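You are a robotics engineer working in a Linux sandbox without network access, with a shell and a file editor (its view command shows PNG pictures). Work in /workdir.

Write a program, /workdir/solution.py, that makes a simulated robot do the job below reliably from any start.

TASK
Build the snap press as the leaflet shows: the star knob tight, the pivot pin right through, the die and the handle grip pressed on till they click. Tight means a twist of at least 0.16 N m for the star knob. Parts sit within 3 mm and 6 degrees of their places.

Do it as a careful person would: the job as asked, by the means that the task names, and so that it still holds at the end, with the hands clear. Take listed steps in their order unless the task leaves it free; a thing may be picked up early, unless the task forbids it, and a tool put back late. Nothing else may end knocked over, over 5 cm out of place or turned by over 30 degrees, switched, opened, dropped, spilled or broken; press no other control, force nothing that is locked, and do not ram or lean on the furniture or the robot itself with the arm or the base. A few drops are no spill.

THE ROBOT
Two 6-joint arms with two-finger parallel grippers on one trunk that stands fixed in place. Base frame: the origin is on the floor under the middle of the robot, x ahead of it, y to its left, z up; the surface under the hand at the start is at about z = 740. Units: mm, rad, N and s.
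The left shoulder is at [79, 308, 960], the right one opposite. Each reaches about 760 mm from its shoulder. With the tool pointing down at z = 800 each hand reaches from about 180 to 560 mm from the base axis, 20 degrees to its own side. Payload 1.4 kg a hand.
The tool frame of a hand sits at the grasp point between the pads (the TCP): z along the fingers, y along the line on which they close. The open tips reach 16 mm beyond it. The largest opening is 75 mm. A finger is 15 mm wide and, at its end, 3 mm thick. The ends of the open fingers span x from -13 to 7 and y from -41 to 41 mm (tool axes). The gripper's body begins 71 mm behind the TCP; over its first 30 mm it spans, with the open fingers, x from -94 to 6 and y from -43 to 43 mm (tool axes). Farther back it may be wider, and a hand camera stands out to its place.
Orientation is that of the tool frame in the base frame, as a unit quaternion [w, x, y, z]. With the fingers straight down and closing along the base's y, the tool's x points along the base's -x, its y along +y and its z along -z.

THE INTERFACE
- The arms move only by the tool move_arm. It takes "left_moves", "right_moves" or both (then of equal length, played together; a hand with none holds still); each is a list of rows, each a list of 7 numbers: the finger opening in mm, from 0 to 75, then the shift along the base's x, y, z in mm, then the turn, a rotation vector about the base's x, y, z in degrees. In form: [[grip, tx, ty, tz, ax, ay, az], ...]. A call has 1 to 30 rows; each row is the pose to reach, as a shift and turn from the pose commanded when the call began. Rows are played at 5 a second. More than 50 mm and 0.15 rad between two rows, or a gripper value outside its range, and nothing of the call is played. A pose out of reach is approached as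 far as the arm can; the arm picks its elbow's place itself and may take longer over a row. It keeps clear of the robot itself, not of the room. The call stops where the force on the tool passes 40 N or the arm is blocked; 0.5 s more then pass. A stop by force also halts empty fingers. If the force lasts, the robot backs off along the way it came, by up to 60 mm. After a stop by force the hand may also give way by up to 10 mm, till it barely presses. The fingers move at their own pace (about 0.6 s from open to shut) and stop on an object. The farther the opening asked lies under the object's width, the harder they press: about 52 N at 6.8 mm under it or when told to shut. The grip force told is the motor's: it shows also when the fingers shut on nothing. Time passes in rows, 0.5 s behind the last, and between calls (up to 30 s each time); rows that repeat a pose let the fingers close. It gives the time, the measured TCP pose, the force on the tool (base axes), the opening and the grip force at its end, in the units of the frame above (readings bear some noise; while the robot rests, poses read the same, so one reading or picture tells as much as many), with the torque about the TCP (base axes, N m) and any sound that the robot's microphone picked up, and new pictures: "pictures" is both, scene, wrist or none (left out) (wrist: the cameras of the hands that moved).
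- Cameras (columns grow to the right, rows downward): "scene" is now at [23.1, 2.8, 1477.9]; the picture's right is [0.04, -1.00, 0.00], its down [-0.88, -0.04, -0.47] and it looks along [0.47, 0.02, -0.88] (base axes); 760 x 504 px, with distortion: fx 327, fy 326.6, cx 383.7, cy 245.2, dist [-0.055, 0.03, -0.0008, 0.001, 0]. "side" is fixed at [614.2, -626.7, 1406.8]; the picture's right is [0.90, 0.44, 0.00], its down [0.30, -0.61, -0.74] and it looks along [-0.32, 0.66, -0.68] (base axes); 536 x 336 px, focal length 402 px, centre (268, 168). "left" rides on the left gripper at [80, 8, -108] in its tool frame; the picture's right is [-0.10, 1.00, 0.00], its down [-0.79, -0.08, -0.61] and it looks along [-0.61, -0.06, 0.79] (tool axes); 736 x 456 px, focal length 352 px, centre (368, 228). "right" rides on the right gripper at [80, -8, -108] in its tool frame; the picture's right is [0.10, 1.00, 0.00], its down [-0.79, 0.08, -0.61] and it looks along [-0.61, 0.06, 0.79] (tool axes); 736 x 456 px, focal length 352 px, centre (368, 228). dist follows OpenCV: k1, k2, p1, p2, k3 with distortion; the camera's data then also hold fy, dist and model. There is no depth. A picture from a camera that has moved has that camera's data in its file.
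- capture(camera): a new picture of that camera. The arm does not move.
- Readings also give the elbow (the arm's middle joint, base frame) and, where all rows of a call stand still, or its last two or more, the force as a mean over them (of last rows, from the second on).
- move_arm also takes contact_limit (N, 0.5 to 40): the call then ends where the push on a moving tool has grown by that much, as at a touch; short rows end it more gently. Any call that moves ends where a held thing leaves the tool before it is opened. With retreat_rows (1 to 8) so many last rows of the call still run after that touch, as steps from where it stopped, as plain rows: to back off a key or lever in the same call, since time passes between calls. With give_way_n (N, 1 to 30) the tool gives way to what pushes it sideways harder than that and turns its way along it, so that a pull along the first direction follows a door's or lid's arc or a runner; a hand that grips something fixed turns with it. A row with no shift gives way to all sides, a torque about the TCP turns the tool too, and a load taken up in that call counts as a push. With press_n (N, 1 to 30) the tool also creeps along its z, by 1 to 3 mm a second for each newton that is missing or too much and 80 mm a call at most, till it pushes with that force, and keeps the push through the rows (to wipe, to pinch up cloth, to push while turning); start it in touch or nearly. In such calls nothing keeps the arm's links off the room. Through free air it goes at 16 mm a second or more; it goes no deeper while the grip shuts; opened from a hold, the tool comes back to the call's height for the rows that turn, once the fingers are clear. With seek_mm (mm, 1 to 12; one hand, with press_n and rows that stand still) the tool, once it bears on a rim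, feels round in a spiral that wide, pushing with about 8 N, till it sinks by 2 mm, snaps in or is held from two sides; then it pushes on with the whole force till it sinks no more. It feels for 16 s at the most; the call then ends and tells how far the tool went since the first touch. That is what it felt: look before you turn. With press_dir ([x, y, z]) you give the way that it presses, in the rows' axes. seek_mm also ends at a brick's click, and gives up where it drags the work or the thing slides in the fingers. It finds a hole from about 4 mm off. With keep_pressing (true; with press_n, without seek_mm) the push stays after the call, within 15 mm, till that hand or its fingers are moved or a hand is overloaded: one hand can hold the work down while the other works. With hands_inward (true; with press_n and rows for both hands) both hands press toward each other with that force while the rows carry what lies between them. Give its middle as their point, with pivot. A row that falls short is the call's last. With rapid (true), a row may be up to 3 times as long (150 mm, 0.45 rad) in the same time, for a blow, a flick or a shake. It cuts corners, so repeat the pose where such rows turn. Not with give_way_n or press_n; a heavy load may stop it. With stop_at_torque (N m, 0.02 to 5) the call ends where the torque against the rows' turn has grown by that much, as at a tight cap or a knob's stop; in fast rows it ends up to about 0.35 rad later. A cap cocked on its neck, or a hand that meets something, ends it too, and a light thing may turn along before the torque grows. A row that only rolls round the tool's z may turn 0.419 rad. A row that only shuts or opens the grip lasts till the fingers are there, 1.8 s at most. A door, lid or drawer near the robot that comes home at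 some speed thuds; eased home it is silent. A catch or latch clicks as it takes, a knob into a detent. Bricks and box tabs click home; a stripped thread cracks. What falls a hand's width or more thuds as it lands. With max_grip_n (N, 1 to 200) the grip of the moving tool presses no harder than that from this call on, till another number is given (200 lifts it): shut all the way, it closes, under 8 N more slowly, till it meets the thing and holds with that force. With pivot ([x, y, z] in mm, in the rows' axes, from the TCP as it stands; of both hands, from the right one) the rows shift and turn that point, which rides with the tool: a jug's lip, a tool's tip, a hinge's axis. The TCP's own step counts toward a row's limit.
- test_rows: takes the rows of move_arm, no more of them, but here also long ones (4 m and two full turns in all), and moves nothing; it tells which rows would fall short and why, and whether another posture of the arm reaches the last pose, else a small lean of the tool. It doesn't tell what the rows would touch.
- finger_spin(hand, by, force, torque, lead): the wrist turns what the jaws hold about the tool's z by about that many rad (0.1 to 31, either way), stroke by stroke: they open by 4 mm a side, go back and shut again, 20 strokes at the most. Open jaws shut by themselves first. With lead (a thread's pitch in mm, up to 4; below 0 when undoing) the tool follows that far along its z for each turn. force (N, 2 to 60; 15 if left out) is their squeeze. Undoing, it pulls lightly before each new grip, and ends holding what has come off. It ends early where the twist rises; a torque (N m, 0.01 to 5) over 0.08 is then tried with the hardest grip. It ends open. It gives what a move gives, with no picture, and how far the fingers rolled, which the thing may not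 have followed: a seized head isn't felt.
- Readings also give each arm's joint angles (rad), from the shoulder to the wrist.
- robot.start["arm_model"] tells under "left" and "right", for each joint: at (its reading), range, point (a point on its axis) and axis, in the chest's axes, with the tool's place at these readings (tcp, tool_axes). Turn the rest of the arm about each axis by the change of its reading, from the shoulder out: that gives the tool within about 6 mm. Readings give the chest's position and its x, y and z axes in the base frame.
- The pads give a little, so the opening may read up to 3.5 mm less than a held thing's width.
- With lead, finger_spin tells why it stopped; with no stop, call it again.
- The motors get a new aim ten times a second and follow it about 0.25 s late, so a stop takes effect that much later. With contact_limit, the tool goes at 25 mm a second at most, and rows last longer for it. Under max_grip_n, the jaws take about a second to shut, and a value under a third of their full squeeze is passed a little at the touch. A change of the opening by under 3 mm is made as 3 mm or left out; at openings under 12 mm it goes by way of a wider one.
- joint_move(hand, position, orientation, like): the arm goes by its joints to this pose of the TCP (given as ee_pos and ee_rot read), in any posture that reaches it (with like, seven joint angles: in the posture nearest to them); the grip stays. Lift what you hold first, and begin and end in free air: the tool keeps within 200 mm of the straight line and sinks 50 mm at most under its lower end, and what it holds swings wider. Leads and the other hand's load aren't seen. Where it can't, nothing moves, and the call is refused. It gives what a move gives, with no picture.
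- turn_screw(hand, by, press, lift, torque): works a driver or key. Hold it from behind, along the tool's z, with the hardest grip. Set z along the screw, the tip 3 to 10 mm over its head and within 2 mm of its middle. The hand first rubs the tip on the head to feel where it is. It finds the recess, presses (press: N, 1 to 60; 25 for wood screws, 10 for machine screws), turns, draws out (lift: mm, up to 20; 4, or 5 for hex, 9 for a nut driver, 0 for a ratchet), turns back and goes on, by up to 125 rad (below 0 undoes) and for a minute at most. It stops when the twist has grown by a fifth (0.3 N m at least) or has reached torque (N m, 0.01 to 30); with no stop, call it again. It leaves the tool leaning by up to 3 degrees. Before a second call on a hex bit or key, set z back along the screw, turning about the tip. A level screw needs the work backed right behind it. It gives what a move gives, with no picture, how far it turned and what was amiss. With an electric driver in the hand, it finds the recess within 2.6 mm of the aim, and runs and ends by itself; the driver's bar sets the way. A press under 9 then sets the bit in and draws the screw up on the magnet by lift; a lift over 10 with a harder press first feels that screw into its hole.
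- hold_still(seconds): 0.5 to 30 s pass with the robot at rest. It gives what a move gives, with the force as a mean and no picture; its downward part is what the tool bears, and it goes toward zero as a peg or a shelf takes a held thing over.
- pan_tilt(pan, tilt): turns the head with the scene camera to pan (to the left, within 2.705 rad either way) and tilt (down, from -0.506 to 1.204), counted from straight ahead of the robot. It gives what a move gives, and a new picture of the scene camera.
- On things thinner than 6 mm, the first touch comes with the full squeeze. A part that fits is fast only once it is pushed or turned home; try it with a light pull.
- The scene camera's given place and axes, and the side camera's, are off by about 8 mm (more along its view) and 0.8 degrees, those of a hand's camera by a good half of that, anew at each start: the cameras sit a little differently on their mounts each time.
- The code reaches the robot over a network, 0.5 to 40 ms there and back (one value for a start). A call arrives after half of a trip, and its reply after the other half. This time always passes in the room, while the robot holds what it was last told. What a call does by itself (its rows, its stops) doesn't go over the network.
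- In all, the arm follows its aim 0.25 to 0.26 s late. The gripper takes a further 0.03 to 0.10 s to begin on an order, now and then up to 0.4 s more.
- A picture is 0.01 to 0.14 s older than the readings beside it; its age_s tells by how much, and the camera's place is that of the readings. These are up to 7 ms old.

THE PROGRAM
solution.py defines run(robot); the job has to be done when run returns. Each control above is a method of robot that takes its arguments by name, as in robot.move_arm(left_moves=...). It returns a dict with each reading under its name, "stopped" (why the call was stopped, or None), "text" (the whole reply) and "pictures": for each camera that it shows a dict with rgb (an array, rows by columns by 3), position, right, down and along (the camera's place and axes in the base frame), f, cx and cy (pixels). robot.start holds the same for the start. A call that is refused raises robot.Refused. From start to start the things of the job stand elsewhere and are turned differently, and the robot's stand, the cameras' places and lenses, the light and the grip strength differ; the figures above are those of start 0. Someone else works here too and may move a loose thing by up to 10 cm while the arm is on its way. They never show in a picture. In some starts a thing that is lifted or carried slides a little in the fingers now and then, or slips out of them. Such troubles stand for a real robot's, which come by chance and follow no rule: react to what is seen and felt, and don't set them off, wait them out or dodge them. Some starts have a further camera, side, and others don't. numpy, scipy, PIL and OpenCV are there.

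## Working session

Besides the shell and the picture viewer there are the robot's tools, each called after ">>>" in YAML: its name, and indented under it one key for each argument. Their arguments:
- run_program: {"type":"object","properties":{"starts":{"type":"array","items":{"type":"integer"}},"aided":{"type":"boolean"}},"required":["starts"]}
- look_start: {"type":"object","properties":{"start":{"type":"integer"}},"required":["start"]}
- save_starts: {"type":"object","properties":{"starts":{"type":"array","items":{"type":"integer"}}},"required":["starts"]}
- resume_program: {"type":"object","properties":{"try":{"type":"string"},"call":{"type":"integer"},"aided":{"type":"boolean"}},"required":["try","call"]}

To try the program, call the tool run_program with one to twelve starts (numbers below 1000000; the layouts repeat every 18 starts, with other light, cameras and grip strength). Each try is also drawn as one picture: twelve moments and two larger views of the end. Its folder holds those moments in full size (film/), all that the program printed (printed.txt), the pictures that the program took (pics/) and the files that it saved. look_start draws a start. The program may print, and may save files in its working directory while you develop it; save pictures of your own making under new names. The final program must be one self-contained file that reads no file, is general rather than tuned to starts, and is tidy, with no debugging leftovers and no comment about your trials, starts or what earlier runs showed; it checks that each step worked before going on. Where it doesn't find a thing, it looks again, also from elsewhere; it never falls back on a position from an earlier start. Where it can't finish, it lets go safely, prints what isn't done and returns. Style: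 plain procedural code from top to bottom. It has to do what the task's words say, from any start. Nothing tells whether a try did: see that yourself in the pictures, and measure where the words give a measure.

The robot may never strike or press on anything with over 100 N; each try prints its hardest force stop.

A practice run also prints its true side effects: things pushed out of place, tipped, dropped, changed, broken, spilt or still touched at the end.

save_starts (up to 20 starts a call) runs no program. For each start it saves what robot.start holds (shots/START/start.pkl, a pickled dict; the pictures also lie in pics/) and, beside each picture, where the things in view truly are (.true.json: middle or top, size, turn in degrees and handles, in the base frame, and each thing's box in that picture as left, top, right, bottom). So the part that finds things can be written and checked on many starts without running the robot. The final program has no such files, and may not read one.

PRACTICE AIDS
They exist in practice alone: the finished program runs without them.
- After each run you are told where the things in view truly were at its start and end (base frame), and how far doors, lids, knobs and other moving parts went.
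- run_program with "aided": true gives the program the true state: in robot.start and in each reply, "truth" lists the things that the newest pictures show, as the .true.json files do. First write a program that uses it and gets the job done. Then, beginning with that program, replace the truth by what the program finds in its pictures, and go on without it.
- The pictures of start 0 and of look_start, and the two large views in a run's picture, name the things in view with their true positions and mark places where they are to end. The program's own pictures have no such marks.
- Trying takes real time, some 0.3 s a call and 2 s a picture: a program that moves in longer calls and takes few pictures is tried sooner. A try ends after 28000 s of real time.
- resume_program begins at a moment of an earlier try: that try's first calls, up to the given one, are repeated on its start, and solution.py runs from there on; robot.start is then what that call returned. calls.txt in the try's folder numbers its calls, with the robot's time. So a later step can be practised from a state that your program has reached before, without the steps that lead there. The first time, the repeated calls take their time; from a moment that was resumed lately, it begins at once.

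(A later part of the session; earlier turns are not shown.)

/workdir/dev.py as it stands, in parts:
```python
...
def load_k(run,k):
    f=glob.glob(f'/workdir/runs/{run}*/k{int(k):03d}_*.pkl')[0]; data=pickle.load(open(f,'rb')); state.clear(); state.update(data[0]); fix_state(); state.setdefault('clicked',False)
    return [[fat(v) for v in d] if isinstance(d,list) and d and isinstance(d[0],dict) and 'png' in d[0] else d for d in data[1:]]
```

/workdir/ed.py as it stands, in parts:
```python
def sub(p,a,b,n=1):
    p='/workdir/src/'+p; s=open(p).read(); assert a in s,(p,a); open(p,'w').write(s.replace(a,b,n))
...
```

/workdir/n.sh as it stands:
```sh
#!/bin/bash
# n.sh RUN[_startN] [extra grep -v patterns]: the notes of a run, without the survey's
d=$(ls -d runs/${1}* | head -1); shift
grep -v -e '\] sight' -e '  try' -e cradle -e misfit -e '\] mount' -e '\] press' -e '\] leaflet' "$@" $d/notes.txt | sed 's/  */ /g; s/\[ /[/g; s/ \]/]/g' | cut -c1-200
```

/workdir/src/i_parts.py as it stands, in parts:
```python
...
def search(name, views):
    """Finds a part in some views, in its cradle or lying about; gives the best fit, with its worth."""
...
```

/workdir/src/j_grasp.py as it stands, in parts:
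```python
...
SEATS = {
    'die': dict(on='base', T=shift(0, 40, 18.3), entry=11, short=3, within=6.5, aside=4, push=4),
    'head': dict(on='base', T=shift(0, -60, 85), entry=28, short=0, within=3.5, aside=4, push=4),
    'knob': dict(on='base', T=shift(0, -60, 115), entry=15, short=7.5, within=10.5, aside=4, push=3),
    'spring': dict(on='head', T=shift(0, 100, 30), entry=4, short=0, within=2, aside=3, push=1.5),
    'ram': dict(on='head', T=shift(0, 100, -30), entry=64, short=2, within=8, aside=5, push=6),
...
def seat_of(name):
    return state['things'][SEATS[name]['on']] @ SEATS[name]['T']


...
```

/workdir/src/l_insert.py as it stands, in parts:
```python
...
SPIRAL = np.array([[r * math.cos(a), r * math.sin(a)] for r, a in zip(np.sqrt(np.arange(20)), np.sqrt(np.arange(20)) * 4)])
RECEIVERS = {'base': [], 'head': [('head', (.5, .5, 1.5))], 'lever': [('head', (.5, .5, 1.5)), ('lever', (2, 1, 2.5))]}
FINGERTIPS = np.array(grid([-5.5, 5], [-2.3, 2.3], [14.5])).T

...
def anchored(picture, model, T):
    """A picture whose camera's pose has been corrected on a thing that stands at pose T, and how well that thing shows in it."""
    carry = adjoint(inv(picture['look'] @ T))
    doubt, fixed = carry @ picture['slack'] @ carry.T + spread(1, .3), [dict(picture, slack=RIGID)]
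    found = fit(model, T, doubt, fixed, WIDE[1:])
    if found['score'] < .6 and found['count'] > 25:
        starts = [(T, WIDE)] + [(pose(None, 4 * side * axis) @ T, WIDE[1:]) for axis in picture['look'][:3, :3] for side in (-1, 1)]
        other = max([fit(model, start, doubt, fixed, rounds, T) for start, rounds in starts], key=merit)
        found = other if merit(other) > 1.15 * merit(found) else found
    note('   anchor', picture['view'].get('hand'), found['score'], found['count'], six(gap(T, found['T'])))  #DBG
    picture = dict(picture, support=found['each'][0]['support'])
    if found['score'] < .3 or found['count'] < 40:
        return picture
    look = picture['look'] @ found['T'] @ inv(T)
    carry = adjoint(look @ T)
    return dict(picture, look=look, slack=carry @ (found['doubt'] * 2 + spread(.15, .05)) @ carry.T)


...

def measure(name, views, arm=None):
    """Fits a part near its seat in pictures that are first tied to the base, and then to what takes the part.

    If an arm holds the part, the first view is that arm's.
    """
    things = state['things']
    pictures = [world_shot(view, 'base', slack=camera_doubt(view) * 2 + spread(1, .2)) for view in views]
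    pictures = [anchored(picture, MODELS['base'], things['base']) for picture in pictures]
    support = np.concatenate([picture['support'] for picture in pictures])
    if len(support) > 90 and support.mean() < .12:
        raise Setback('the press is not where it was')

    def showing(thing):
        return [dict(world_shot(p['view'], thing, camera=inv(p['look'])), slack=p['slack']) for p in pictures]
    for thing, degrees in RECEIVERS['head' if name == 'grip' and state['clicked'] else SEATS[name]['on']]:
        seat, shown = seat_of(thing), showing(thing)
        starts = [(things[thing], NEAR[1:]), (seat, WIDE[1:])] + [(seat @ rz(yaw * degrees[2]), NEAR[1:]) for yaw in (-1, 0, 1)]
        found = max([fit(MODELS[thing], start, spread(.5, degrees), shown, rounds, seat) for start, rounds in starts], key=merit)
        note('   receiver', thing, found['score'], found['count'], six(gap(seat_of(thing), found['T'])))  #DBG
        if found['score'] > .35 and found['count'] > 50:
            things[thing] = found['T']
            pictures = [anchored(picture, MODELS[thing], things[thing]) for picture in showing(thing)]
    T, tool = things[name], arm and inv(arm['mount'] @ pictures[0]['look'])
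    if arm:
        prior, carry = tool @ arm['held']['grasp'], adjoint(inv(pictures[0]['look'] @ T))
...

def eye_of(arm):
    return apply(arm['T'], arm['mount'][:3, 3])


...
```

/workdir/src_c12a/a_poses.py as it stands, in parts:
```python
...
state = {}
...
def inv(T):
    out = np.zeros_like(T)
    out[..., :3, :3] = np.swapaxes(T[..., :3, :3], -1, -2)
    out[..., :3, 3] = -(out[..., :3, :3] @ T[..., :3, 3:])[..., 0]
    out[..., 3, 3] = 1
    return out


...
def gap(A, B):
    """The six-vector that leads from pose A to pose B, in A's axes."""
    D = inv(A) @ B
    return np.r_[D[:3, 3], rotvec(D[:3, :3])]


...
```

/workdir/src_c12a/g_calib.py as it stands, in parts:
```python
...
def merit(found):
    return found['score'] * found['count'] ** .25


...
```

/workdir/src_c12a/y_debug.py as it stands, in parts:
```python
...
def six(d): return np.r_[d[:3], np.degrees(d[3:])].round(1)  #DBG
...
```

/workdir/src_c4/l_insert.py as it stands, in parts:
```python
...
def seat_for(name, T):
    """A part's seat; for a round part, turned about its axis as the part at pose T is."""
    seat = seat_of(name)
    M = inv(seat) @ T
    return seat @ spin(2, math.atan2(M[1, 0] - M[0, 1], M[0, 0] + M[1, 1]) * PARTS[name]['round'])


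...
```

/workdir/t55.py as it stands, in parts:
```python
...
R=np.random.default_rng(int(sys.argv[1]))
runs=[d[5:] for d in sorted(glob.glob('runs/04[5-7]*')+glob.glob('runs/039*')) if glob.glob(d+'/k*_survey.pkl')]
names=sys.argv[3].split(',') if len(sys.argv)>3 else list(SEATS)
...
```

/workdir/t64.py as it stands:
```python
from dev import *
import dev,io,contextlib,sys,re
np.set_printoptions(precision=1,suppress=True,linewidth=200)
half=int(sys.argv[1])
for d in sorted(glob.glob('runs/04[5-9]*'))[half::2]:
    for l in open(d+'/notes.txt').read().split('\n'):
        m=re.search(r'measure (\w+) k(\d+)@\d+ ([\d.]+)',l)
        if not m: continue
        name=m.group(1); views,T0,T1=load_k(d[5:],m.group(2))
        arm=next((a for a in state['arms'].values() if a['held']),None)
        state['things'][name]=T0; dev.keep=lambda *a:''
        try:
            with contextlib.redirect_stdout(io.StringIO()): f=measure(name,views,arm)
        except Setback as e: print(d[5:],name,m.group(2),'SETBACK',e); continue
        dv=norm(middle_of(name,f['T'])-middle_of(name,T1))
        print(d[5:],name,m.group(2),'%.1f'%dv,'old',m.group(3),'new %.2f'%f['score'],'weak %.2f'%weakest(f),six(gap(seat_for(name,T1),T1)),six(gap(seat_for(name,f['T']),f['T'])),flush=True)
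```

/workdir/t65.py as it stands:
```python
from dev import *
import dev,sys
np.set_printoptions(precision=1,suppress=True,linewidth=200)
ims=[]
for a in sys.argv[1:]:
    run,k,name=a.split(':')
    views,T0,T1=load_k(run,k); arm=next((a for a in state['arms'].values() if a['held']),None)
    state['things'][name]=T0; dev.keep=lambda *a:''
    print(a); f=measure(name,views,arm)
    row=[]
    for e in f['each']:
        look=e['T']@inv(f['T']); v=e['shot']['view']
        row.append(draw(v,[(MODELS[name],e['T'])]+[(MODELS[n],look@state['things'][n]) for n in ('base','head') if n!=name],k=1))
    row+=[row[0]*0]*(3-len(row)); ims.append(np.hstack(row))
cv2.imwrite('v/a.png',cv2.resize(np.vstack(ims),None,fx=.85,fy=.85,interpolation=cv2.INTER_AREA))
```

View /workdir/v/a.png

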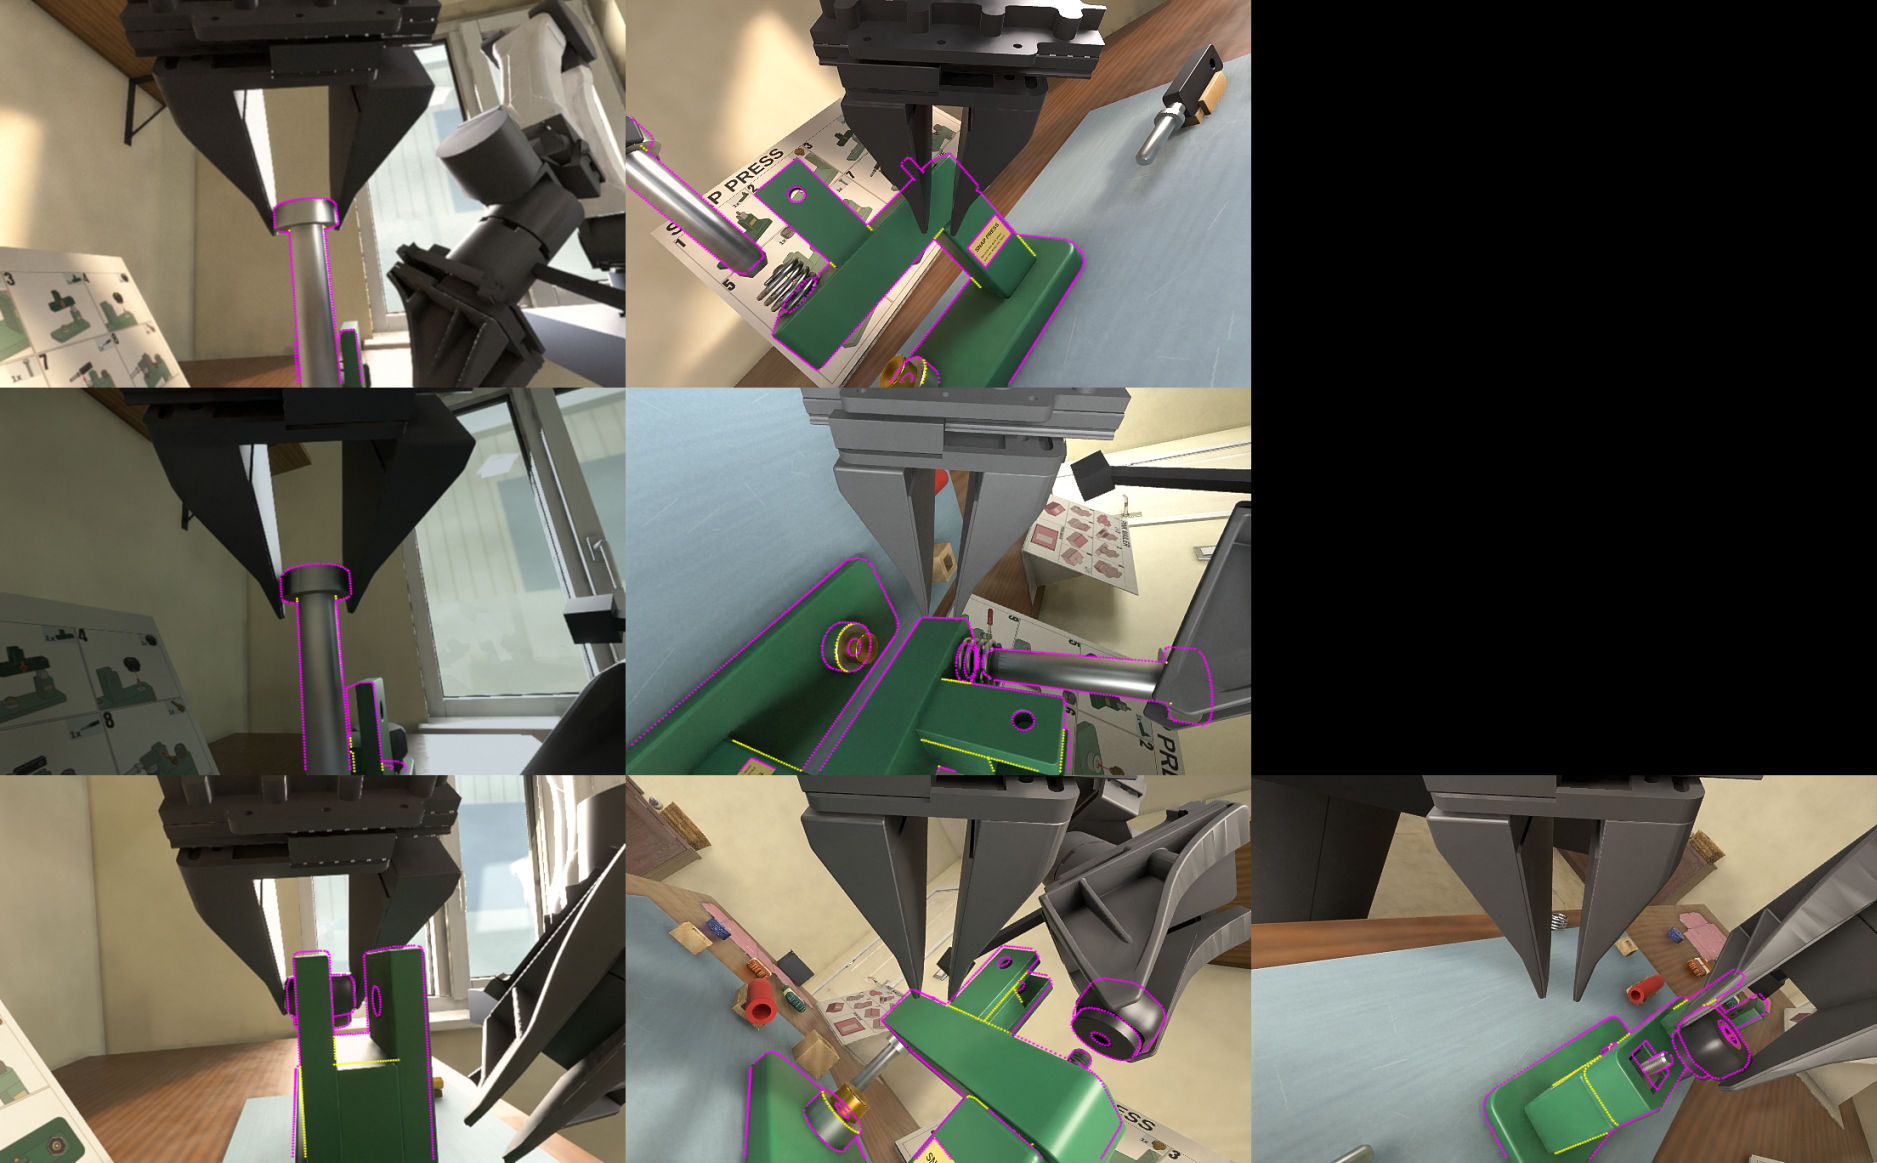

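```bash
cd /workdir && python3 - <<'E'
from ed import *
sub('l_insert.py','''found['score'] < .6 and found['count'] > 25:''','''found['score'] < .55 and found['count'] > 80:''')
sub('l_insert.py','''        found = other if merit(other) > 1.15 * merit(found) else found
''','''        found = other if other['score'] > max(.48, 1.15 * found['score']) and other['count'] > 80 else found
''')
sub('l_insert.py','''RECEIVERS = {'base': [], 'head': [('head', (.5, .5, 1.5))], 'lever': [('head', (.5, .5, 1.5)), ('lever', (2, 1, 2.5))]}
''','''PLAY = {'head': (.5, .5, 1.5), 'lever': (2, 1, 2.5)}      # degrees by which these can turn in their seats
''')
sub('l_insert.py','''    for thing, degrees in RECEIVERS['head' if name == 'grip' and state['clicked'] else SEATS[name]['on']]:
        seat, shown = seat_of(thing), showing(thing)
''','''    for thing in ['head'] * (name not in ('die', 'head')) + ['lever'] * (name == 'grip' and not state['clicked']):
        seat, shown, degrees = seat_of(thing), showing(thing), PLAY[thing]
''')
E
export OMP_NUM_THREADS=1 OPENBLAS_NUM_THREADS=1; time (timeout 560 python3 t64.py 0 > /tmp/a1.txt 2>&1 &  timeout 560 python3 t64.py 1 > /tmp/a2.txt 2>&1; wait); cat /tmp/a1.txt /tmp/a2.txt | wc -l;  cat /tmp/a1.txt /tmp/a2.txt | awk '$4>1.2' | grep -v -E "start103 grip|start116 knob|start120 grip"; cat /tmp/a1.txt /tmp/a2.txt | awk '$2=="knob"{o+=$6;n+=$8;c++} END{print o/c,n/c,c}'
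```

```text
1076
045_start103 die 027 1.6 old 0.59 new 0.60 weak 0.59 [-0.9  0.4  2.5  0.1  2.4  0. ] [-0.3  0.3  1.1 -0.5  2.5  0. ]
045_start103 knob 087 2.3 old 0.53 new 0.52 weak 0.52 [ 0.5  1.4  6.7  0.3 -0.8 -0. ] [ 0.8  3.6  5.6  0.6 -1.9  0. ]
045_start103 knob 088 2.5 old 0.49 new 0.47 weak 0.27 [ 0.3  1.8  6.8 -0.7  0.3 -0. ] [-0.1 -0.5  7.6 -0.3  0.7  0. ]
045_start103 ram 124 2.2 old 0.68 new 0.69 weak 0.71 [-0.4 -3.   1.1 -1.   0.2 -0. ] [ 0.8 -1.2  1.  -1.3 -0.4 -0. ]
045_start103 pin 161 1.3 old 0.55 new 0.59 weak 0.53 [ 1.7 -0.1  9.4 -0.7  0.3 -0. ] [ 0.4  0.1 10.2 -0.3  0.7 -0. ]
045_start106 knob 051 1.3 old 0.45 new 0.45 weak 0.37 [ 0.5  0.1 36.7 -0.1 -0.5 -0. ] [ 0.7 -1.  37.3 -0.  -0.9  0. ]
045_start106 knob 053 1.3 old 0.47 new 0.44 weak 0.36 [-0.5 -0.  24.2 -0.2  0.1 -0. ] [-0.3 -1.2 24.7  0.1 -0.4 -0. ]
045_start106 grip 130 1.9 old 0.81 new 0.82 weak 0.79 [ 1.2  2.8 -0.7 -1.3  0.8  0. ] [-0.4  2.3 -0.5 -1.2  0.7  0. ]
045_start106 grip 132 1.7 old 0.81 new 0.81 weak 0.78 [ 1.2  3.  -1.  -2.   1.   0. ] [ 0.   2.9 -0.2 -1.7  0.8 -0. ]
047_start109 knob 060 2.1 old 0.59 new 0.56 weak 0.56 [-0.  -0.1  9.3  0.4  0.8 -0. ] [-1.1 -0.1  7.5  0.   1.1 -0. ]
047_start109 pin 127 2.6 old 0.51 new 0.49 weak 0.46 [ 5.4  1.3  0.5  1.7 -6.8 -0. ] [ 0.  -0.   0.8 -0.  -0.2  0. ]
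047_start109 pin 162 2.0 old 0.4 new 0.36 weak 0.30 [ 1.6  3.6  9.4  3.  -2.2  0. ] [-0.1  0.3  8.6 -0.6 -0.1  0. ]
047_start111 knob 038 1.7 old 0.63 new 0.61 weak 0.61 [ 1.1 -0.4 37.6  0.6  0.5  0. ] [ 1.5  1.1 38.4  0.8  0.5  0. ]
047_start111 knob 045 1.3 old 0.65 new 0.64 weak 0.52 [ 0.3 -0.1  9.4 -0.1  0.5 -0. ] [ 0.6 -0.4  8.1 -0.3  0.7 -0. ]
047_start111 lever 088 2.6 old 0.67 new 0.72 weak 0.70 [-1.7  0.7 32.  -0.3  0.1  0.3] [-1.  -0.4 29.3  0.1  0.4  0.5]
047_start111 lever 090 2.4 old 0.75 new 0.73 weak 0.73 [ 1.4 -0.2 35.3  0.4  0.4  0.5] [ 1.7 -0.7 32.7  0.7  0.5  0.4]
047_start111 lever 092 1.5 old 0.77 new 0.77 weak 0.69 [-0.  -0.3 34.2  0.3  0.7 -0.1] [ 0.9 -0.4 32.4  0.8  0.9  0.1]
047_start111 pin 108 2.8 old 0.53 new 0.53 weak 0.40 [-4.1  0.5  9.5 -0.4  4.5 -0. ] [ 0.2  0.4  8.3 -1.   0.5  0. ]
047_start113 die 012 1.5 old 0.68 new 0.56 weak 0.20 [-4.2 -1.   0.3 -2.3 10.7  0. ] [-5.5 -1.5  1.7 -3.1 14.2  0. ]
047_start113 knob 043 2.2 old 0.56 new 0.58 weak 0.57 [-0.2 -0.3 34.9 -0.3  0.4 -0. ] [-0.9  0.3 36.9 -0.5  0.2  0. ]
047_start113 knob 045 2.4 old 0.58 new 0.59 weak 0.56 [ 0.6 -0.3 37.7 -0.4  0.2  0. ] [-0.3  0.3 39.8 -0.4  0.1 -0. ]
047_start113 knob 047 2.5 old 0.6 new 0.60 weak 0.61 [-0.8 -0.5 26.4  0.4  0.4  0. ] [-1.6  0.5 28.5  0.4  0.2 -0. ]
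047_start113 knob 051 1.6 old 0.58 new 0.57 weak 0.59 [-1.6 -1.7 15.  -0.   0.1  0. ] [-2.8 -0.8 14.3 -0.5  0.7 -0. ]
049_start115 knob 045 1.7 old 0.56 new 0.54 weak 0.48 [ 3.1 -3.5 22.6  0.2 -0.8 -0. ] [ 2.2 -4.2 21.3  0.4 -1.1  0. ]
049_start115 knob 051 1.3 old 0.6 new 0.57 weak 0.54 [-0.4  0.6  7.3 -0.1 -0.2 -0. ] [ 0.  -0.6  7.5 -0.1 -0.2 -0. ]
049_start122 die 006 5.1 old 0.53 new 0.58 weak 0.56 [-4.6 -1.  38.7 -0.4 33.1  0. ] [-1.  -1.  32.  -0.1  5.  -0. ]
049_start122 die 016 1.3 old 0.49 new 0.46 weak 0.37 [-0.9 -2.  15.2  1.1  0.5  0. ] [-0.8 -1.9 13.9  1.  -0.3 -0. ]
049_start122 die 018 1.3 old 0.49 new 0.48 weak 0.40 [-1.1 -2.5 15.3 -0.1 -0.1  0. ] [-1.1 -2.4 14.  -0.3 -0.5 -0. ]
049_start122 die 020 1.8 old 0.54 new 0.51 weak 0.49 [ 0.4  0.7 20.8 -0.2  1.3 -0. ] [ 0.6  0.8 19.  -0.3 -0.3  0. ]
049_start122 knob 049 1.9 old 0.64 new 0.55 weak 0.53 [ 0.1  0.2 36.   0.2  0.  -0. ] [-0.1 -1.3 36.9  0.3 -1.7 -0. ]
049_start122 spring 071 1.3 old 0.52 new 0.53 weak 0.49 [ 0.6  0.1  0.9 -0.8 -3.2 -0. ] [ 1.3 -0.1 -0.2 -0.9 -3.3  0. ]
045_start105 ram 070 1.7 old 0.72 new 0.78 weak 0.78 [ 3.1 -0.4 87.3  1.1  0.  -0. ] [ 3.   0.  85.6  1.6  0.2  0. ]
045_start117 knob 045 2.1 old 0.6 new 0.56 weak 0.53 [-2.2 -0.2  6.5  1.8  0.1  0. ] [-0.3 -0.1  7.4  1.5 -0.3 -0. ]
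046_start120 knob 035 1.9 old 0.51 new 0.51 weak 0.47 [-1.8  0.9 34.9 -0.1 -0.4  0. ] [-1.3 -0.7 35.7  0.1 -0.5  0. ]
046_start120 knob 037 2.2 old 0.52 new 0.52 weak 0.46 [ 0.9  0.2 38.2  0.2 -0.1  0. ] [ 1.4 -1.7 39.2  0.2 -0.1 -0. ]
046_start120 knob 039 1.7 old 0.48 new 0.49 weak 0.44 [-0.  -1.3 26.3 -0.2  0.3  0. ] [ 0.3 -2.8 26.9 -0.1  0.4  0. ]
046_start136 knob 039 1.8 old 0.41 new 0.57 weak 0.58 [ 0.4 -0.5 38.3  0.1 -0.4 -0. ] [ 0.2 -0.9 36.6  0.2 -0.2  0. ]
046_start136 knob 041 3.3 old 0.45 new 0.53 weak 0.53 [-0.6 -0.8 26.1 -0.  -0.  -0. ] [-0.2 -1.3 22.9 -0.1  0.1 -0. ]
046_start136 knob 051 2.0 old 0.51 new 0.55 weak 0.45 [ 0.8  0.6  9.5 -0.5  0.2  0. ] [ 0.4 -0.2  7.7 -0.3  0.3 -0. ]
046_start136 knob 052 2.2 old 0.44 new 0.51 weak 0.45 [1.4 0.7 9.5 0.2 0.8 0. ] [ 0.4 -0.4  7.8 -0.8  1.  -0. ]
046_start136 spring 066 1.6 old 0.5 new 0.56 weak 0.46 [ 1.2  0.1 14.9 -0.   0.2 -0. ] [ 0.8  1.  13.7 -0.  -0.4  0. ]
046_start136 grip 128 4.0 old 0.63 new 0.67 weak 0.48 [-4.1 -0.7  0.8  0.6 -0.   0. ] [-0.1  0.2 -3.   0.9 -3.3  0. ]
049_start121 head 047 2.9 old 0.63 new 0.64 weak 0.62 [-1.9  1.  18.7  0.2 -0.8 -0.2] [ 0.4  1.5 19.   0.3 -0.5 -0.3]
049_start121 knob 062 4.2 old 0.48 new 0.50 weak 0.42 [-2.2 -1.2 35.9 -0.3 -1.   0. ] [-5.1 -0.8 33.4 -0.5 -3.  -0. ]
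049_start121 knob 064 2.4 old 0.53 new 0.51 weak 0.46 [-1.   0.8 36.6  0.4 -0.5 -0. ] [-2.9  0.  35.2  0.1  0.   0. ]
049_start121 knob 066 2.4 old 0.5 new 0.51 weak 0.43 [ 0.3  0.5 25.7 -0.5  1.1  0. ] [-1.6 -0.4 24.7 -0.6  0.9 -0. ]
049_start121 knob 068 1.8 old 0.44 new 0.44 weak 0.26 [ 1.2 -2.1 26.9 -0.3  2.2  0. ] [ 0.5 -3.8 26.5 -0.5  2.5  0. ]
049_start121 knob 078 1.3 old 0.57 new 0.55 weak 0.28 [ 0.9 -2.1 26.9 -0.9  0.5  0. ] [ 0.8 -2.9 25.9 -0.8  0.4  0. ]
049_start121 knob 084 2.5 old 0.56 new 0.51 weak 0.35 [ 1.2  0.7 27.  -0.2 -0.6 -0. ] [ 0.7 -0.9 25.3 -0.2 -0.6  0. ]
049_start121 knob 088 1.7 old 0.48 new 0.54 weak 0.45 [-1.8  0.2 27.  -0.4  1.  -0. ] [-1.1 -1.4 26.9 -0.1 -0.1  0. ]
049_start121 knob 095 2.6 old 0.54 new 0.51 weak 0.42 [ 1.5 -0.5 38.5 -0.  -2.8 -0. ] [ 2.1 -2.8 39.3  0.6 -3.1 -0. ]
049_start121 knob 097 2.5 old 0.58 new 0.56 weak 0.51 [ 0.4 -0.1 36.7  0.4  0.   0. ] [ 0.9 -2.3 37.7  0.5  0.  -0. ]
049_start121 knob 099 1.4 old 0.56 new 0.59 weak 0.56 [ 0.8  0.7 24.  -0.2  0.4  0. ] [ 1.3 -0.6 24.5 -0.1 -0.1  0. ]
049_start121 pin 190 1.7 old 0.43 new 0.37 weak 0.17 [ 0.5 -0.6 12.9 -0.5  1.7 -0. ] [ 0.4 -0.7 11.3 -0.3  0.5 -0. ]
0.542875 0.548687 160
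real	3m44.843s
user	6m29.853s
sys	0m1.113s
```

```bash
cd /workdir && cat > t66.py <<'E'
from dev import *
import dev,io,contextlib,sys,re
np.set_printoptions(precision=1,suppress=True,linewidth=200)
src=open('src/l_insert.py').read()
i=src.index('def measure('); j=src.index('def eye_of')
exec(src[i:j].replace("('die', 'head')","('die', 'head', 'knob')").replace('def measure','def measure0'),dev.__dict__)
R=[]
for d in sorted(glob.glob('runs/04[5-9]*')+glob.glob('runs/039*')):
    for l in open(d+'/notes.txt').read().split('\n'):
        m=re.search(r'measure (knob) k(\d+)@\d+ ([\d.]+)',l)
        if not m: continue
        name=m.group(1); r=[]
        for fn in (dev.measure0,measure):
            views,T0,T1=load_k(d[5:],m.group(2))
            if gap(seat_for(name,T1),T1)[2]>10.5: break
            arm=next((a for a in state['arms'].values() if a['held']),None)
            state['things'][name]=T0; dev.keep=lambda *a:''
            with contextlib.redirect_stdout(io.StringIO()): f=fn(name,views,arm)
            r.append(six(gap(seat_of(name),f['T']@inv(seat_for(name,f['T']))@seat_of(name)))[:3])
        if r: print(d[5:],m.group(2),bool(arm),r[0],r[1]); R.append(r)
R=np.array(R); R[...,2]-=7.5*(R[...,2]>4)
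print(np.sqrt((R**2).mean(0)).round(2).tolist(),R.mean(0).round(2).tolist())
E
python3 t66.py | tail -75
```

```text
039_start90 058 True [0.2 0.  7.8] [ 0.5 -0.2  7.8]
039_start90 059 False [-1.2 -1.1  7.1] [0.3 0.  7.5]
039_start90 060 False [-1.2 -0.6  1.4] [-1.4 -0.9  1.2]
039_start91 048 True [ 0.  -1.3  7. ] [ 0.1 -0.6  7.3]
039_start91 049 False [ 0.3 -0.9  7.1] [ 0.2 -1.7  7.2]
039_start91 050 False [-0.4 -0.2  0.8] [-0.1 -0.3  0.6]
039_start92 051 True [-0.2 -0.5  7.3] [0.1 0.9 8.3]
039_start92 052 False [-0.4 -3.6  5.2] [-0.3 -3.9  4.8]
039_start92 053 False [ 0.  -1.7  1.3] [ 0.2 -0.3  0.4]
039_start93 047 True [-1.2 -0.9  8.9] [-0.7 -1.1  8.1]
039_start93 048 False [-0.4 -0.8  9.8] [-0.6 -1.   7.8]
039_start93 050 False [-0.4 -1.5  0.7] [-0.3 -2.8  1.3]
045_start103 087 True [-1.4  0.5  6.7] [-3.6  0.8  5.6]
045_start103 088 False [-1.8  0.3  6.8] [ 0.5 -0.1  7.6]
045_start103 089 False [-0.  -0.4  0.7] [ 0.3 -0.5  0.6]
045_start105 045 True [-0.5 -0.1  7.7] [-0.8 -0.3  7.8]
045_start105 046 False [-1.  -0.3  8. ] [-1.3 -0.5  8.1]
045_start105 049 False [ 0.1 -0.3  0.1] [ 0.3 -0.6  0.5]
045_start105 050 False [-0.5 -0.9  1. ] [-0.4 -0.5  0.6]
045_start106 057 True [ 0.1 -1.8  8.3] [ 0.3 -0.8  8.1]
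045_start106 058 False [-0.4 -1.2  8.4] [-0.2 -1.   8.3]
045_start106 059 False [-0.3  0.1  0.4] [ 0.1 -0.6  0.5]
045_start117 044 True [-0.6  0.1  7.4] [-0.7 -0.1  6.4]
045_start117 045 False [-2.2 -0.3  6.5] [-0.3 -0.1  7.4]
045_start117 046 False [-0.5 -0.8  0.8] [-0.4 -0.4  0.5]
046_start114 047 True [-0.2 -0.1  8. ] [-0.2 -0.4  7.9]
046_start114 048 False [-0.  -0.   8.3] [-0.1  0.2  7.7]
046_start114 049 False [ 0.3 -0.2  0.6] [-0.1 -0.3  0.6]
046_start120 043 True [-0.7  0.2  8.4] [0.2 0.3 7.9]
046_start120 044 False [-0.1  0.5  8.3] [0.1 0.2 8. ]
046_start120 045 False [-2.5 -0.7  2.5] [-2.5 -0.8  1.4]
046_start124 046 True [-0.6 -0.1  8. ] [-0.6 -0.1  8. ]
046_start124 047 False [-1.6  0.1  8.5] [-1.3 -0.   8.4]
046_start124 048 False [-0.1 -0.5  0.5] [ 0.1 -0.5  0.5]
046_start136 051 True [-0.2  0.9  7.3] [0.1 0.4 7.7]
046_start136 052 False [-0.3  1.   7.2] [0.3 0.4 7.8]
046_start136 053 False [-0.7  0.   0.2] [-0.4 -0.1  0.6]
047_start109 059 True [-1.1  0.3  8.2] [-1.4  0.   8. ]
047_start109 060 False [-0.  -0.1  9.3] [-1.  -0.2  7.5]
047_start109 061 False [-0.9  0.1  1.6] [-0.6 -0.4  1.2]
047_start110 049 True [-0.1 -0.1  7.4] [-0.2  0.4  8. ]
047_start110 050 False [-0.2  0.2  7.3] [-0.   0.2  7.7]
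047_start110 053 False [-1.8 -1.5  2. ] [-1.9 -1.5  1.5]
047_start110 054 False [-0.4 -0.2  0.9] [0.  0.3 0.4]
047_start111 044 True [ 0.6 -0.1  8.3] [ 0.8 -0.3  7.8]
047_start111 045 False [ 0.3 -0.1  9.4] [ 0.6 -0.4  8.1]
047_start111 046 False [-0.4 -0.5  0.8] [ 0.6 -0.6  0.8]
047_start112 051 True [ 0.4  0.1 10.2] [ 0.5  0.2 10.5]
047_start112 052 False [0.2 0.1 7. ] [0.1 0.1 7.6]
047_start112 054 False [-0.1 -0.4  0.5] [ 0.4 -0.2  0.5]
047_start113 057 True [-0.2 -0.9  7. ] [ 0.4 -0.2  7.3]
047_start113 058 False [-0.2 -0.2  6.8] [0.4 0.2 7.3]
047_start113 059 False [-0.  -1.4  0.6] [ 0.2 -0.5  0.3]
049_start115 051 True [-0.6 -0.4  7.3] [0.6 0.  7.5]
049_start115 052 False [-0.2 -0.3  7.5] [-0.1 -0.4  7.3]
049_start115 053 False [-0.6 -0.5  0.7] [-0.2 -0.2  0.6]
049_start116 070 True [-0.3 -1.1  8.5] [ 0.1 -0.5  7.8]
049_start116 071 False [-0.6 -1.4  8.6] [-0.1 -0.4  8.1]
049_start116 072 False [-0.   0.   0.2] [0.1 0.2 0.1]
049_start121 076 True [-5.6 -0.8  6.4] [-5.6 -0.8  6.4]
049_start121 090 True [-5.4 -2.5  6.5] [-4.8 -1.9  5.6]
049_start121 103 True [-0.6 -0.5  7.9] [-0.1 -0.6  7.5]
049_start121 104 False [-0.3 -0.9  8.2] [-0.4 -1.6  8.1]
049_start121 105 False [ 0.1 -0.5 -0. ] [ 0.6 -0.1  0.2]
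049_start122 055 True [-0.  -0.3  7.6] [ 0.1 -0.4  7.5]
049_start122 056 False [-0.6 -1.   8. ] [-0.7 -1.6  8.7]
049_start122 057 False [-0.4 -0.5  0.7] [-0.2 -0.1  0.5]
[[1.2, 0.89, 0.99], [1.18, 0.87, 0.84]] [[-0.59, -0.49, 0.45], [-0.36, -0.43, 0.32]]
```

```bash
cd /workdir && python3 t65.py 049_start121:70:knob 049_start121:76:knob 049_start121:90:knob; ./n.sh 049_start121 | grep -E "knob|SETBACK|eased|base k" | sed -n '/plan knob/,/DONE knob/p' | grep -v "hold knob" | cut -c1-200
```

```text
049_start121:70:knob
   anchor left 0.0 0 [0. 0. 0. 0. 0. 0.]
   anchor right 0.67 98 [-3.5  0.6  1.7  0.2 -0.3 -0.9]
   receiver head 0.17 362 [-0.1  0.  -0.1 -0.5 -0.1 -0.1]
measure knob  0.53 [19, 95] [0.4 0.6] by [-0.  -1.9 -0.  -0.2 -0.6  0.2] seat [ 2.8 -0.6 17.4  0.6  0.2  0. ] sd [1.  0.5 0.9]
049_start121:76:knob
   anchor left 0.0 0 [0. 0. 0. 0. 0. 0.]
   anchor right 0.66 108 [-2.9  1.9  2.7  0.4 -0.4 -0.3]
   receiver head 0.29 521 [-0.2 -0.3 -0.1 -1.  -0.2 -0.4]
measure knob  0.61 [11, 76] [0.8 0.6] by [-0.2  4.  -1.4 -0.  -1.1 -0.4] seat [-5.6 -0.8  6.4  0.6  0.5 -0. ] sd [0.4 1.1 0.6]
049_start121:90:knob
   anchor left 0.0 0 [0. 0. 0. 0. 0. 0.]
   anchor right 0.65 142 [-2.5  2.1  3.2  0.4 -0.5 -0.7]
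   receiver head 0.37 501 [ 0.  -0.6  0.1 -1.1 -0.   0.1]
   anchor left 0.06 292 [-1.6  1.6  0.4 -0.1 -0.1  0. ]
   anchor right 0.81 198 [-0.8 -0.8  0.9 -0.3  0.  -0.3]
measure knob  0.5 [12, 89] [0.5 0.5] by [-1.   1.6 -3.2  0.1  1.6  0.2] seat [-4.8 -1.9  5.6 -2.1  0.7 -0. ] sd [0.3 0.7 0.3]
[239 111] plan knob left direct score 0.99 start 1.0 goal 1.0 sure 0.99 w 31.0 lean 50.02 best [1. 1.] [1. 1.]
[242 111] last look knob k058@341 0.57 82 [-0.01 1.93 0.01]
[255 117] measure knob k062@359 0.48 [58, 101] [0.4 0.54] by [-1.8 -0.8 -1.3 -0.4 -1. -0.3] seat [1.2 -2.2 35.9 1. -0.4 0.] sd [0.57 0.68 0.47]
[258 117] measure knob k064@364 0.53 [54, 101] [0.47 0.58] by [-1. 0.5 0.3 0.2 -0.4 0.3] seat [-0.8 -1. 36.6 0.5 0.4 -0.] sd [0.61 0.69 0.48]
[260 117] measure knob k066@368 0.5 [41, 101] [0.34 0.58] by [-0.3 0.4 -0. -0.1 0.9 -0.3] seat [-0.5 0.3 25.7 -1.1 -0.5 0.] sd [0.59 0.69 0.44]
[262 120] measure knob k068@374 0.44 [41, 99, 96] [0.31 0.58 0.36] by [0.8 -2.6 1.2 0.2 1.1 0.4] seat [2.1 1.2 26.9 -2.2 -0.3 0.] sd [0.5 0.4 0.35]
[293 120] eased [-0.6 -0.9 17.4 0.3 -0. -0.2] [-0.2 -0.7 -0.5]
[293 121] measure knob k070@407 0.53 [19, 95] [0.43 0.58] by [-0. -1.9 -0. -0.2 -0.6 0.2] seat [2.8 -0.6 17.4 0.6 0.2 0.] sd [1.04 0.49 0.85]
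[295 121] measure knob k072@411 0.51 [39, 99] [0.34 0.6] by [-0.2 -0.3 0.4 -0.2 -0.4 -0.1] seat [0.1 -0.2 25.7 0.4 -0.3 -0.] sd [1.01 0.46 0.67]
[297 122] measure knob k074@417 0.57 [40, 98, 94] [0.38 0.62 0.63] by [0. 0.7 0.3 0.5 0. 0.1] seat [-0.6 -0.1 25.4 0.4 0.2 0.] sd [0.31 0.38 0.36]
[311 122] eased [-0.7 1.5 7.7 0.5 0.5 -0.] [0.99 2.8 0.1]
[311 122] measure knob k076@433 0.61 [11, 76] [0.78 0.62] by [-0.2 4. -1.4 -0. -1.1 -0.4] seat [-5.6 -0.8 6.4 0.6 0.5 -0.] sd [0.43 1.08 0.61]
[317 123] measure knob k078@441 0.57 [47, 91] [0.37 0.7] by [-1.3 -0.1 -1.4 -0.4 -4.5 -0.1] seat [2.1 0.9 26.9 -0.6 -0.9 0.] sd [0.34 0.73 0.46]
[319 131] measure knob k080@447 0.54 [46, 90, 63] [0.35 0.68 0.52] by [0.2 -2.2 1.5 0.1 0.5 0.1] seat [4.2 1. 28.4 -1. -0.7 -0.] sd [0.33 0.42 0.35]
[352 131] eased [-0.3 1.4 15.5 0.9 0. -0.3] [0.79 1.01 -0.1]
[352 131] measure knob k082@482 0.52 [18, 105] [0.46 0.55] by [-0.5 -1.5 -0.7 0.1 0.3 0.3] seat [0.1 -0.8 14.9 -0.3 1. -0.] sd [0.88 0.51 0.78]
[356 131] measure knob k084@488 0.56 [36, 103] [0.43 0.62] by [0.5 1.1 1.2 -0. -0.4 -0.2] seat [-0.7 1.3 27. 0.6 -0.2 -0.] sd [0.91 0.48 0.56]
[359 132] measure knob k086@493 0.56 [37, 109] [0.48 0.6] by [-0.5 0.6 -0.1 -0.3 0.2 0.] seat [-1. -0.2 25.9 -0.1 -0.4 0.] sd [0.88 0.47 0.61]
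[361 135] measure knob k088@499 0.48 [38, 82, 107] [0.11 0.52 0.59] by [-0.8 -0.2 -0.8 0.1 0.8 0.1] seat [-0.2 -1.8 27. -1. -0.4 -0.] sd [0.34 0.39 0.34]
[376 135] eased [-1. 3.1 8.8 0.6 0.5 -0.4] [-0.31 1.1 0.3]
[376 135] measure knob k090@516 0.52 [13, 88] [0.69 0.51] by [-1.5 2.2 -2.3 0.1 2.3 0.1] seat [-5.4 -2.5 6.5 -2.8 0.7 0.] sd [0.55 0.84 0.6]
[377 135] SETBACK the knob does not go in k091@517
[379 136] base k092@520 5.11 0.52 0.51 [-3. 0.3 -0. 0. 0. -1.1]
[387 138] measure knob k095@532 0.54 [60, 91] [0.45 0.61] by [2.1 0. 0.6 0.1 -2.7 -0.2] seat [0.5 1.5 38.5 2.8 -0. -0.] sd [0.38 0.68 0.42]
[389 138] measure knob k097@536 0.58 [56, 93] [0.5 0.65] by [0.1 0.1 0.1 0.1 0.1 -0.1] seat [0.1 0.4 36.7 -0. 0.4 0.] sd [0.38 0.67 0.42]
[394 138] measure knob k099@543 0.56 [44, 95] [0.44 0.64] by [0.4 0.5 -0.8 -0.3 0.3 -0.1] seat [-0.7 0.8 24. -0.4 -0.2 0.] sd [0.37 0.68 0.38]
[396 140] measure knob k101@549 0.57 [45, 94, 90] [0.44 0.63 0.61] by [0.2 -0.9 0.6 0.2 0.1 -0.] seat [0.1 1.1 24.4 -0.5 0. 0.] sd [0.32 0.31 0.28]
[408 140] eased [-0.4 0.9 7.1 0.3 0.1 0.1] [0.6 0.21 -0.6]
[408 140] measure knob k103@563 0.61 [13, 120] [0.73 0.61] by [-0.1 -0.2 0.8 0.1 0.3 0.] seat [-0.6 -0.5 7.9 -0.4 0.4 0.] sd [0.87 0.51 0.73]
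[411 141] measure knob k104@568 0.52 [8, 120] [0.26 0.55] by [-0.6 -0.1 0.2 -0.4 0.2 -1.3] seat [-0.3 -0.9 8.2 -0.6 -0.1 0.] sd [0.94 0.54 0.77]
[712 146] measure knob k105@874 0.59 [49, 108] [0.67 0.57] by [0.1 -0.5 -0. 0.1 -0.9 -4.5] seat [0.1 -0.5 -0. 0.1 -0.9 0.] sd [0.62 0.43 0.46]
[712 146] DONE knob k106@874 [0.1 -0.5 -0. 0.2 -0.9 0.] False
```

View /workdir/v/a.png

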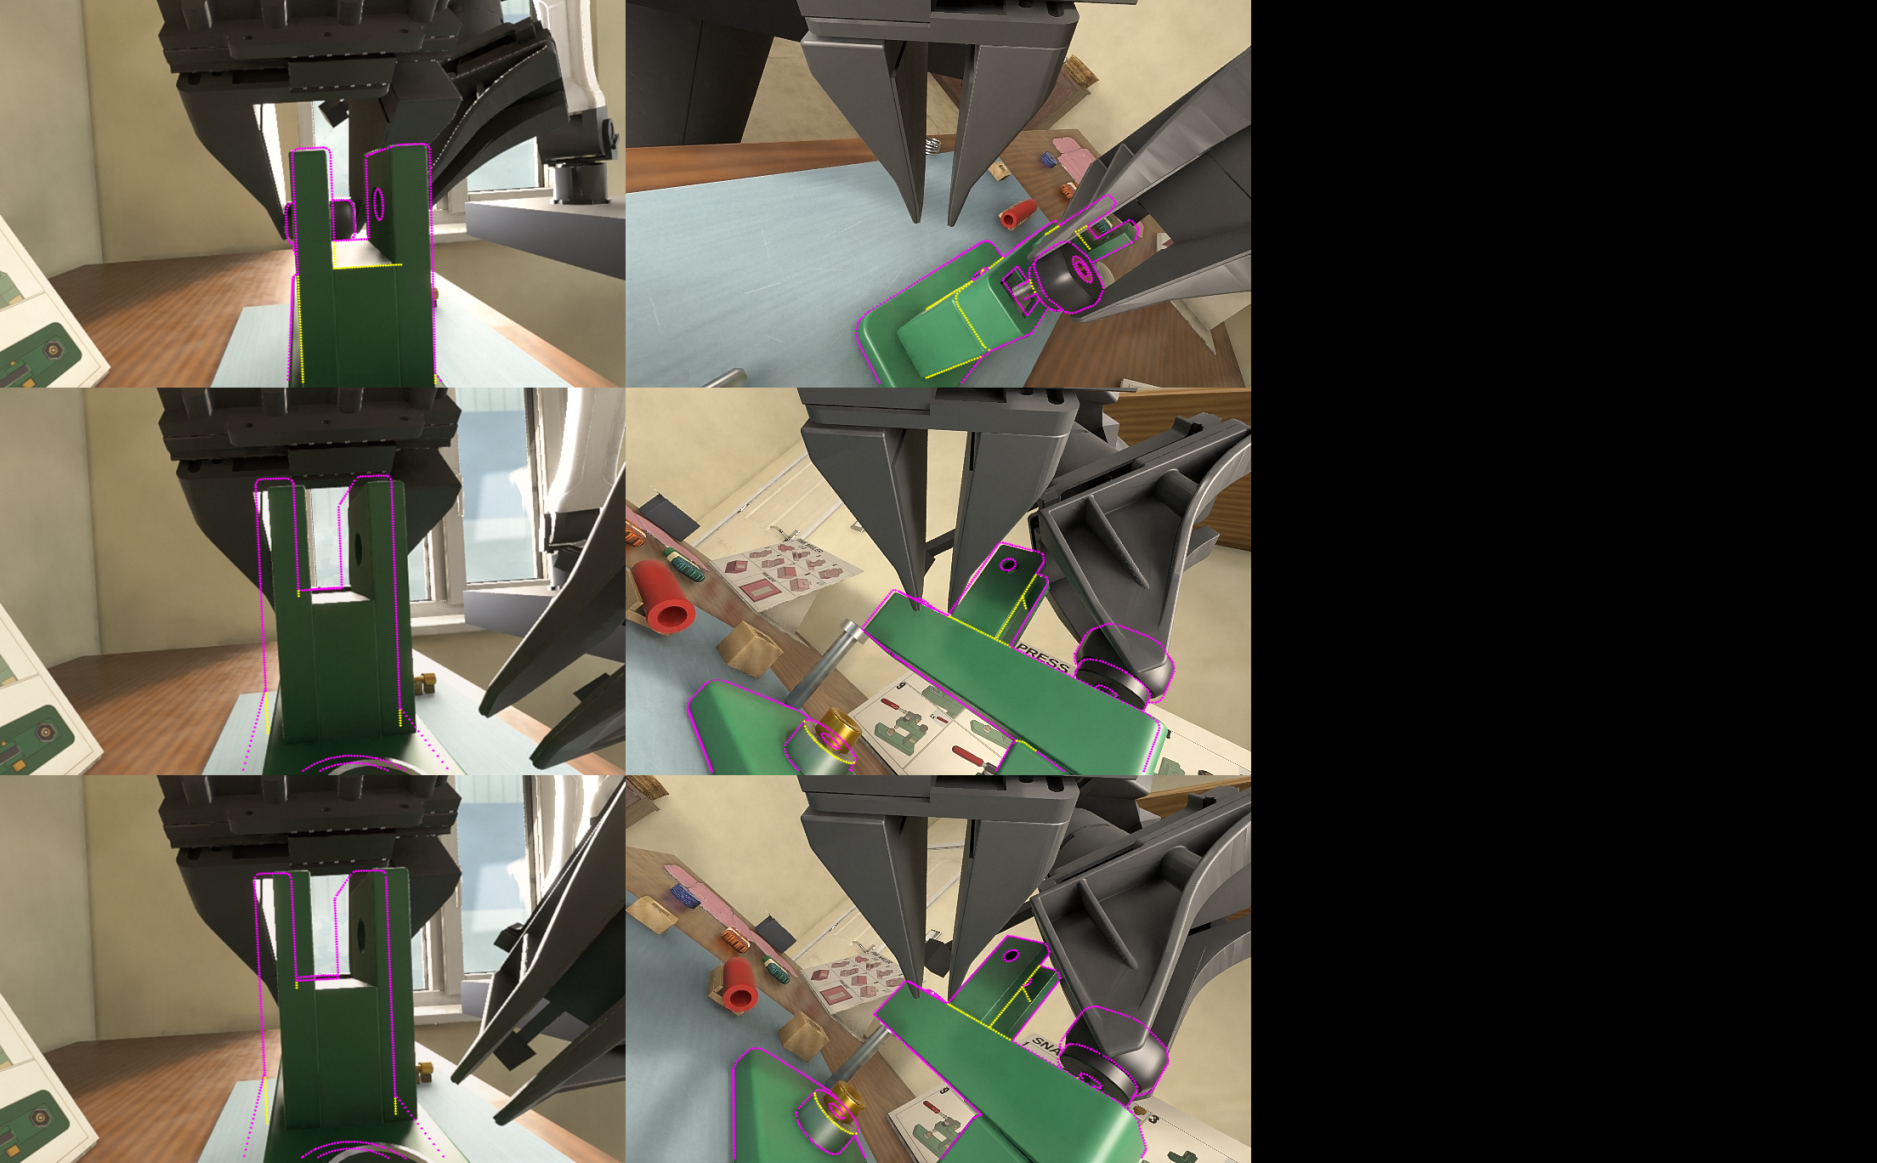

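```bash
cd /workdir && python3 - <<'E'
from ed import *
sub('j_grasp.py',"within=10.5, aside=4,","within=10.5, aside=6,")
E
./build.sh && python3 -c "import solution" && python3 -m pyflakes solution.py 2>/dev/null | head; cat build.sh
```

```text
#!/bin/bash
cat src/[a-y]_*.py ${1:-src/z_run.py} > solution.py
```

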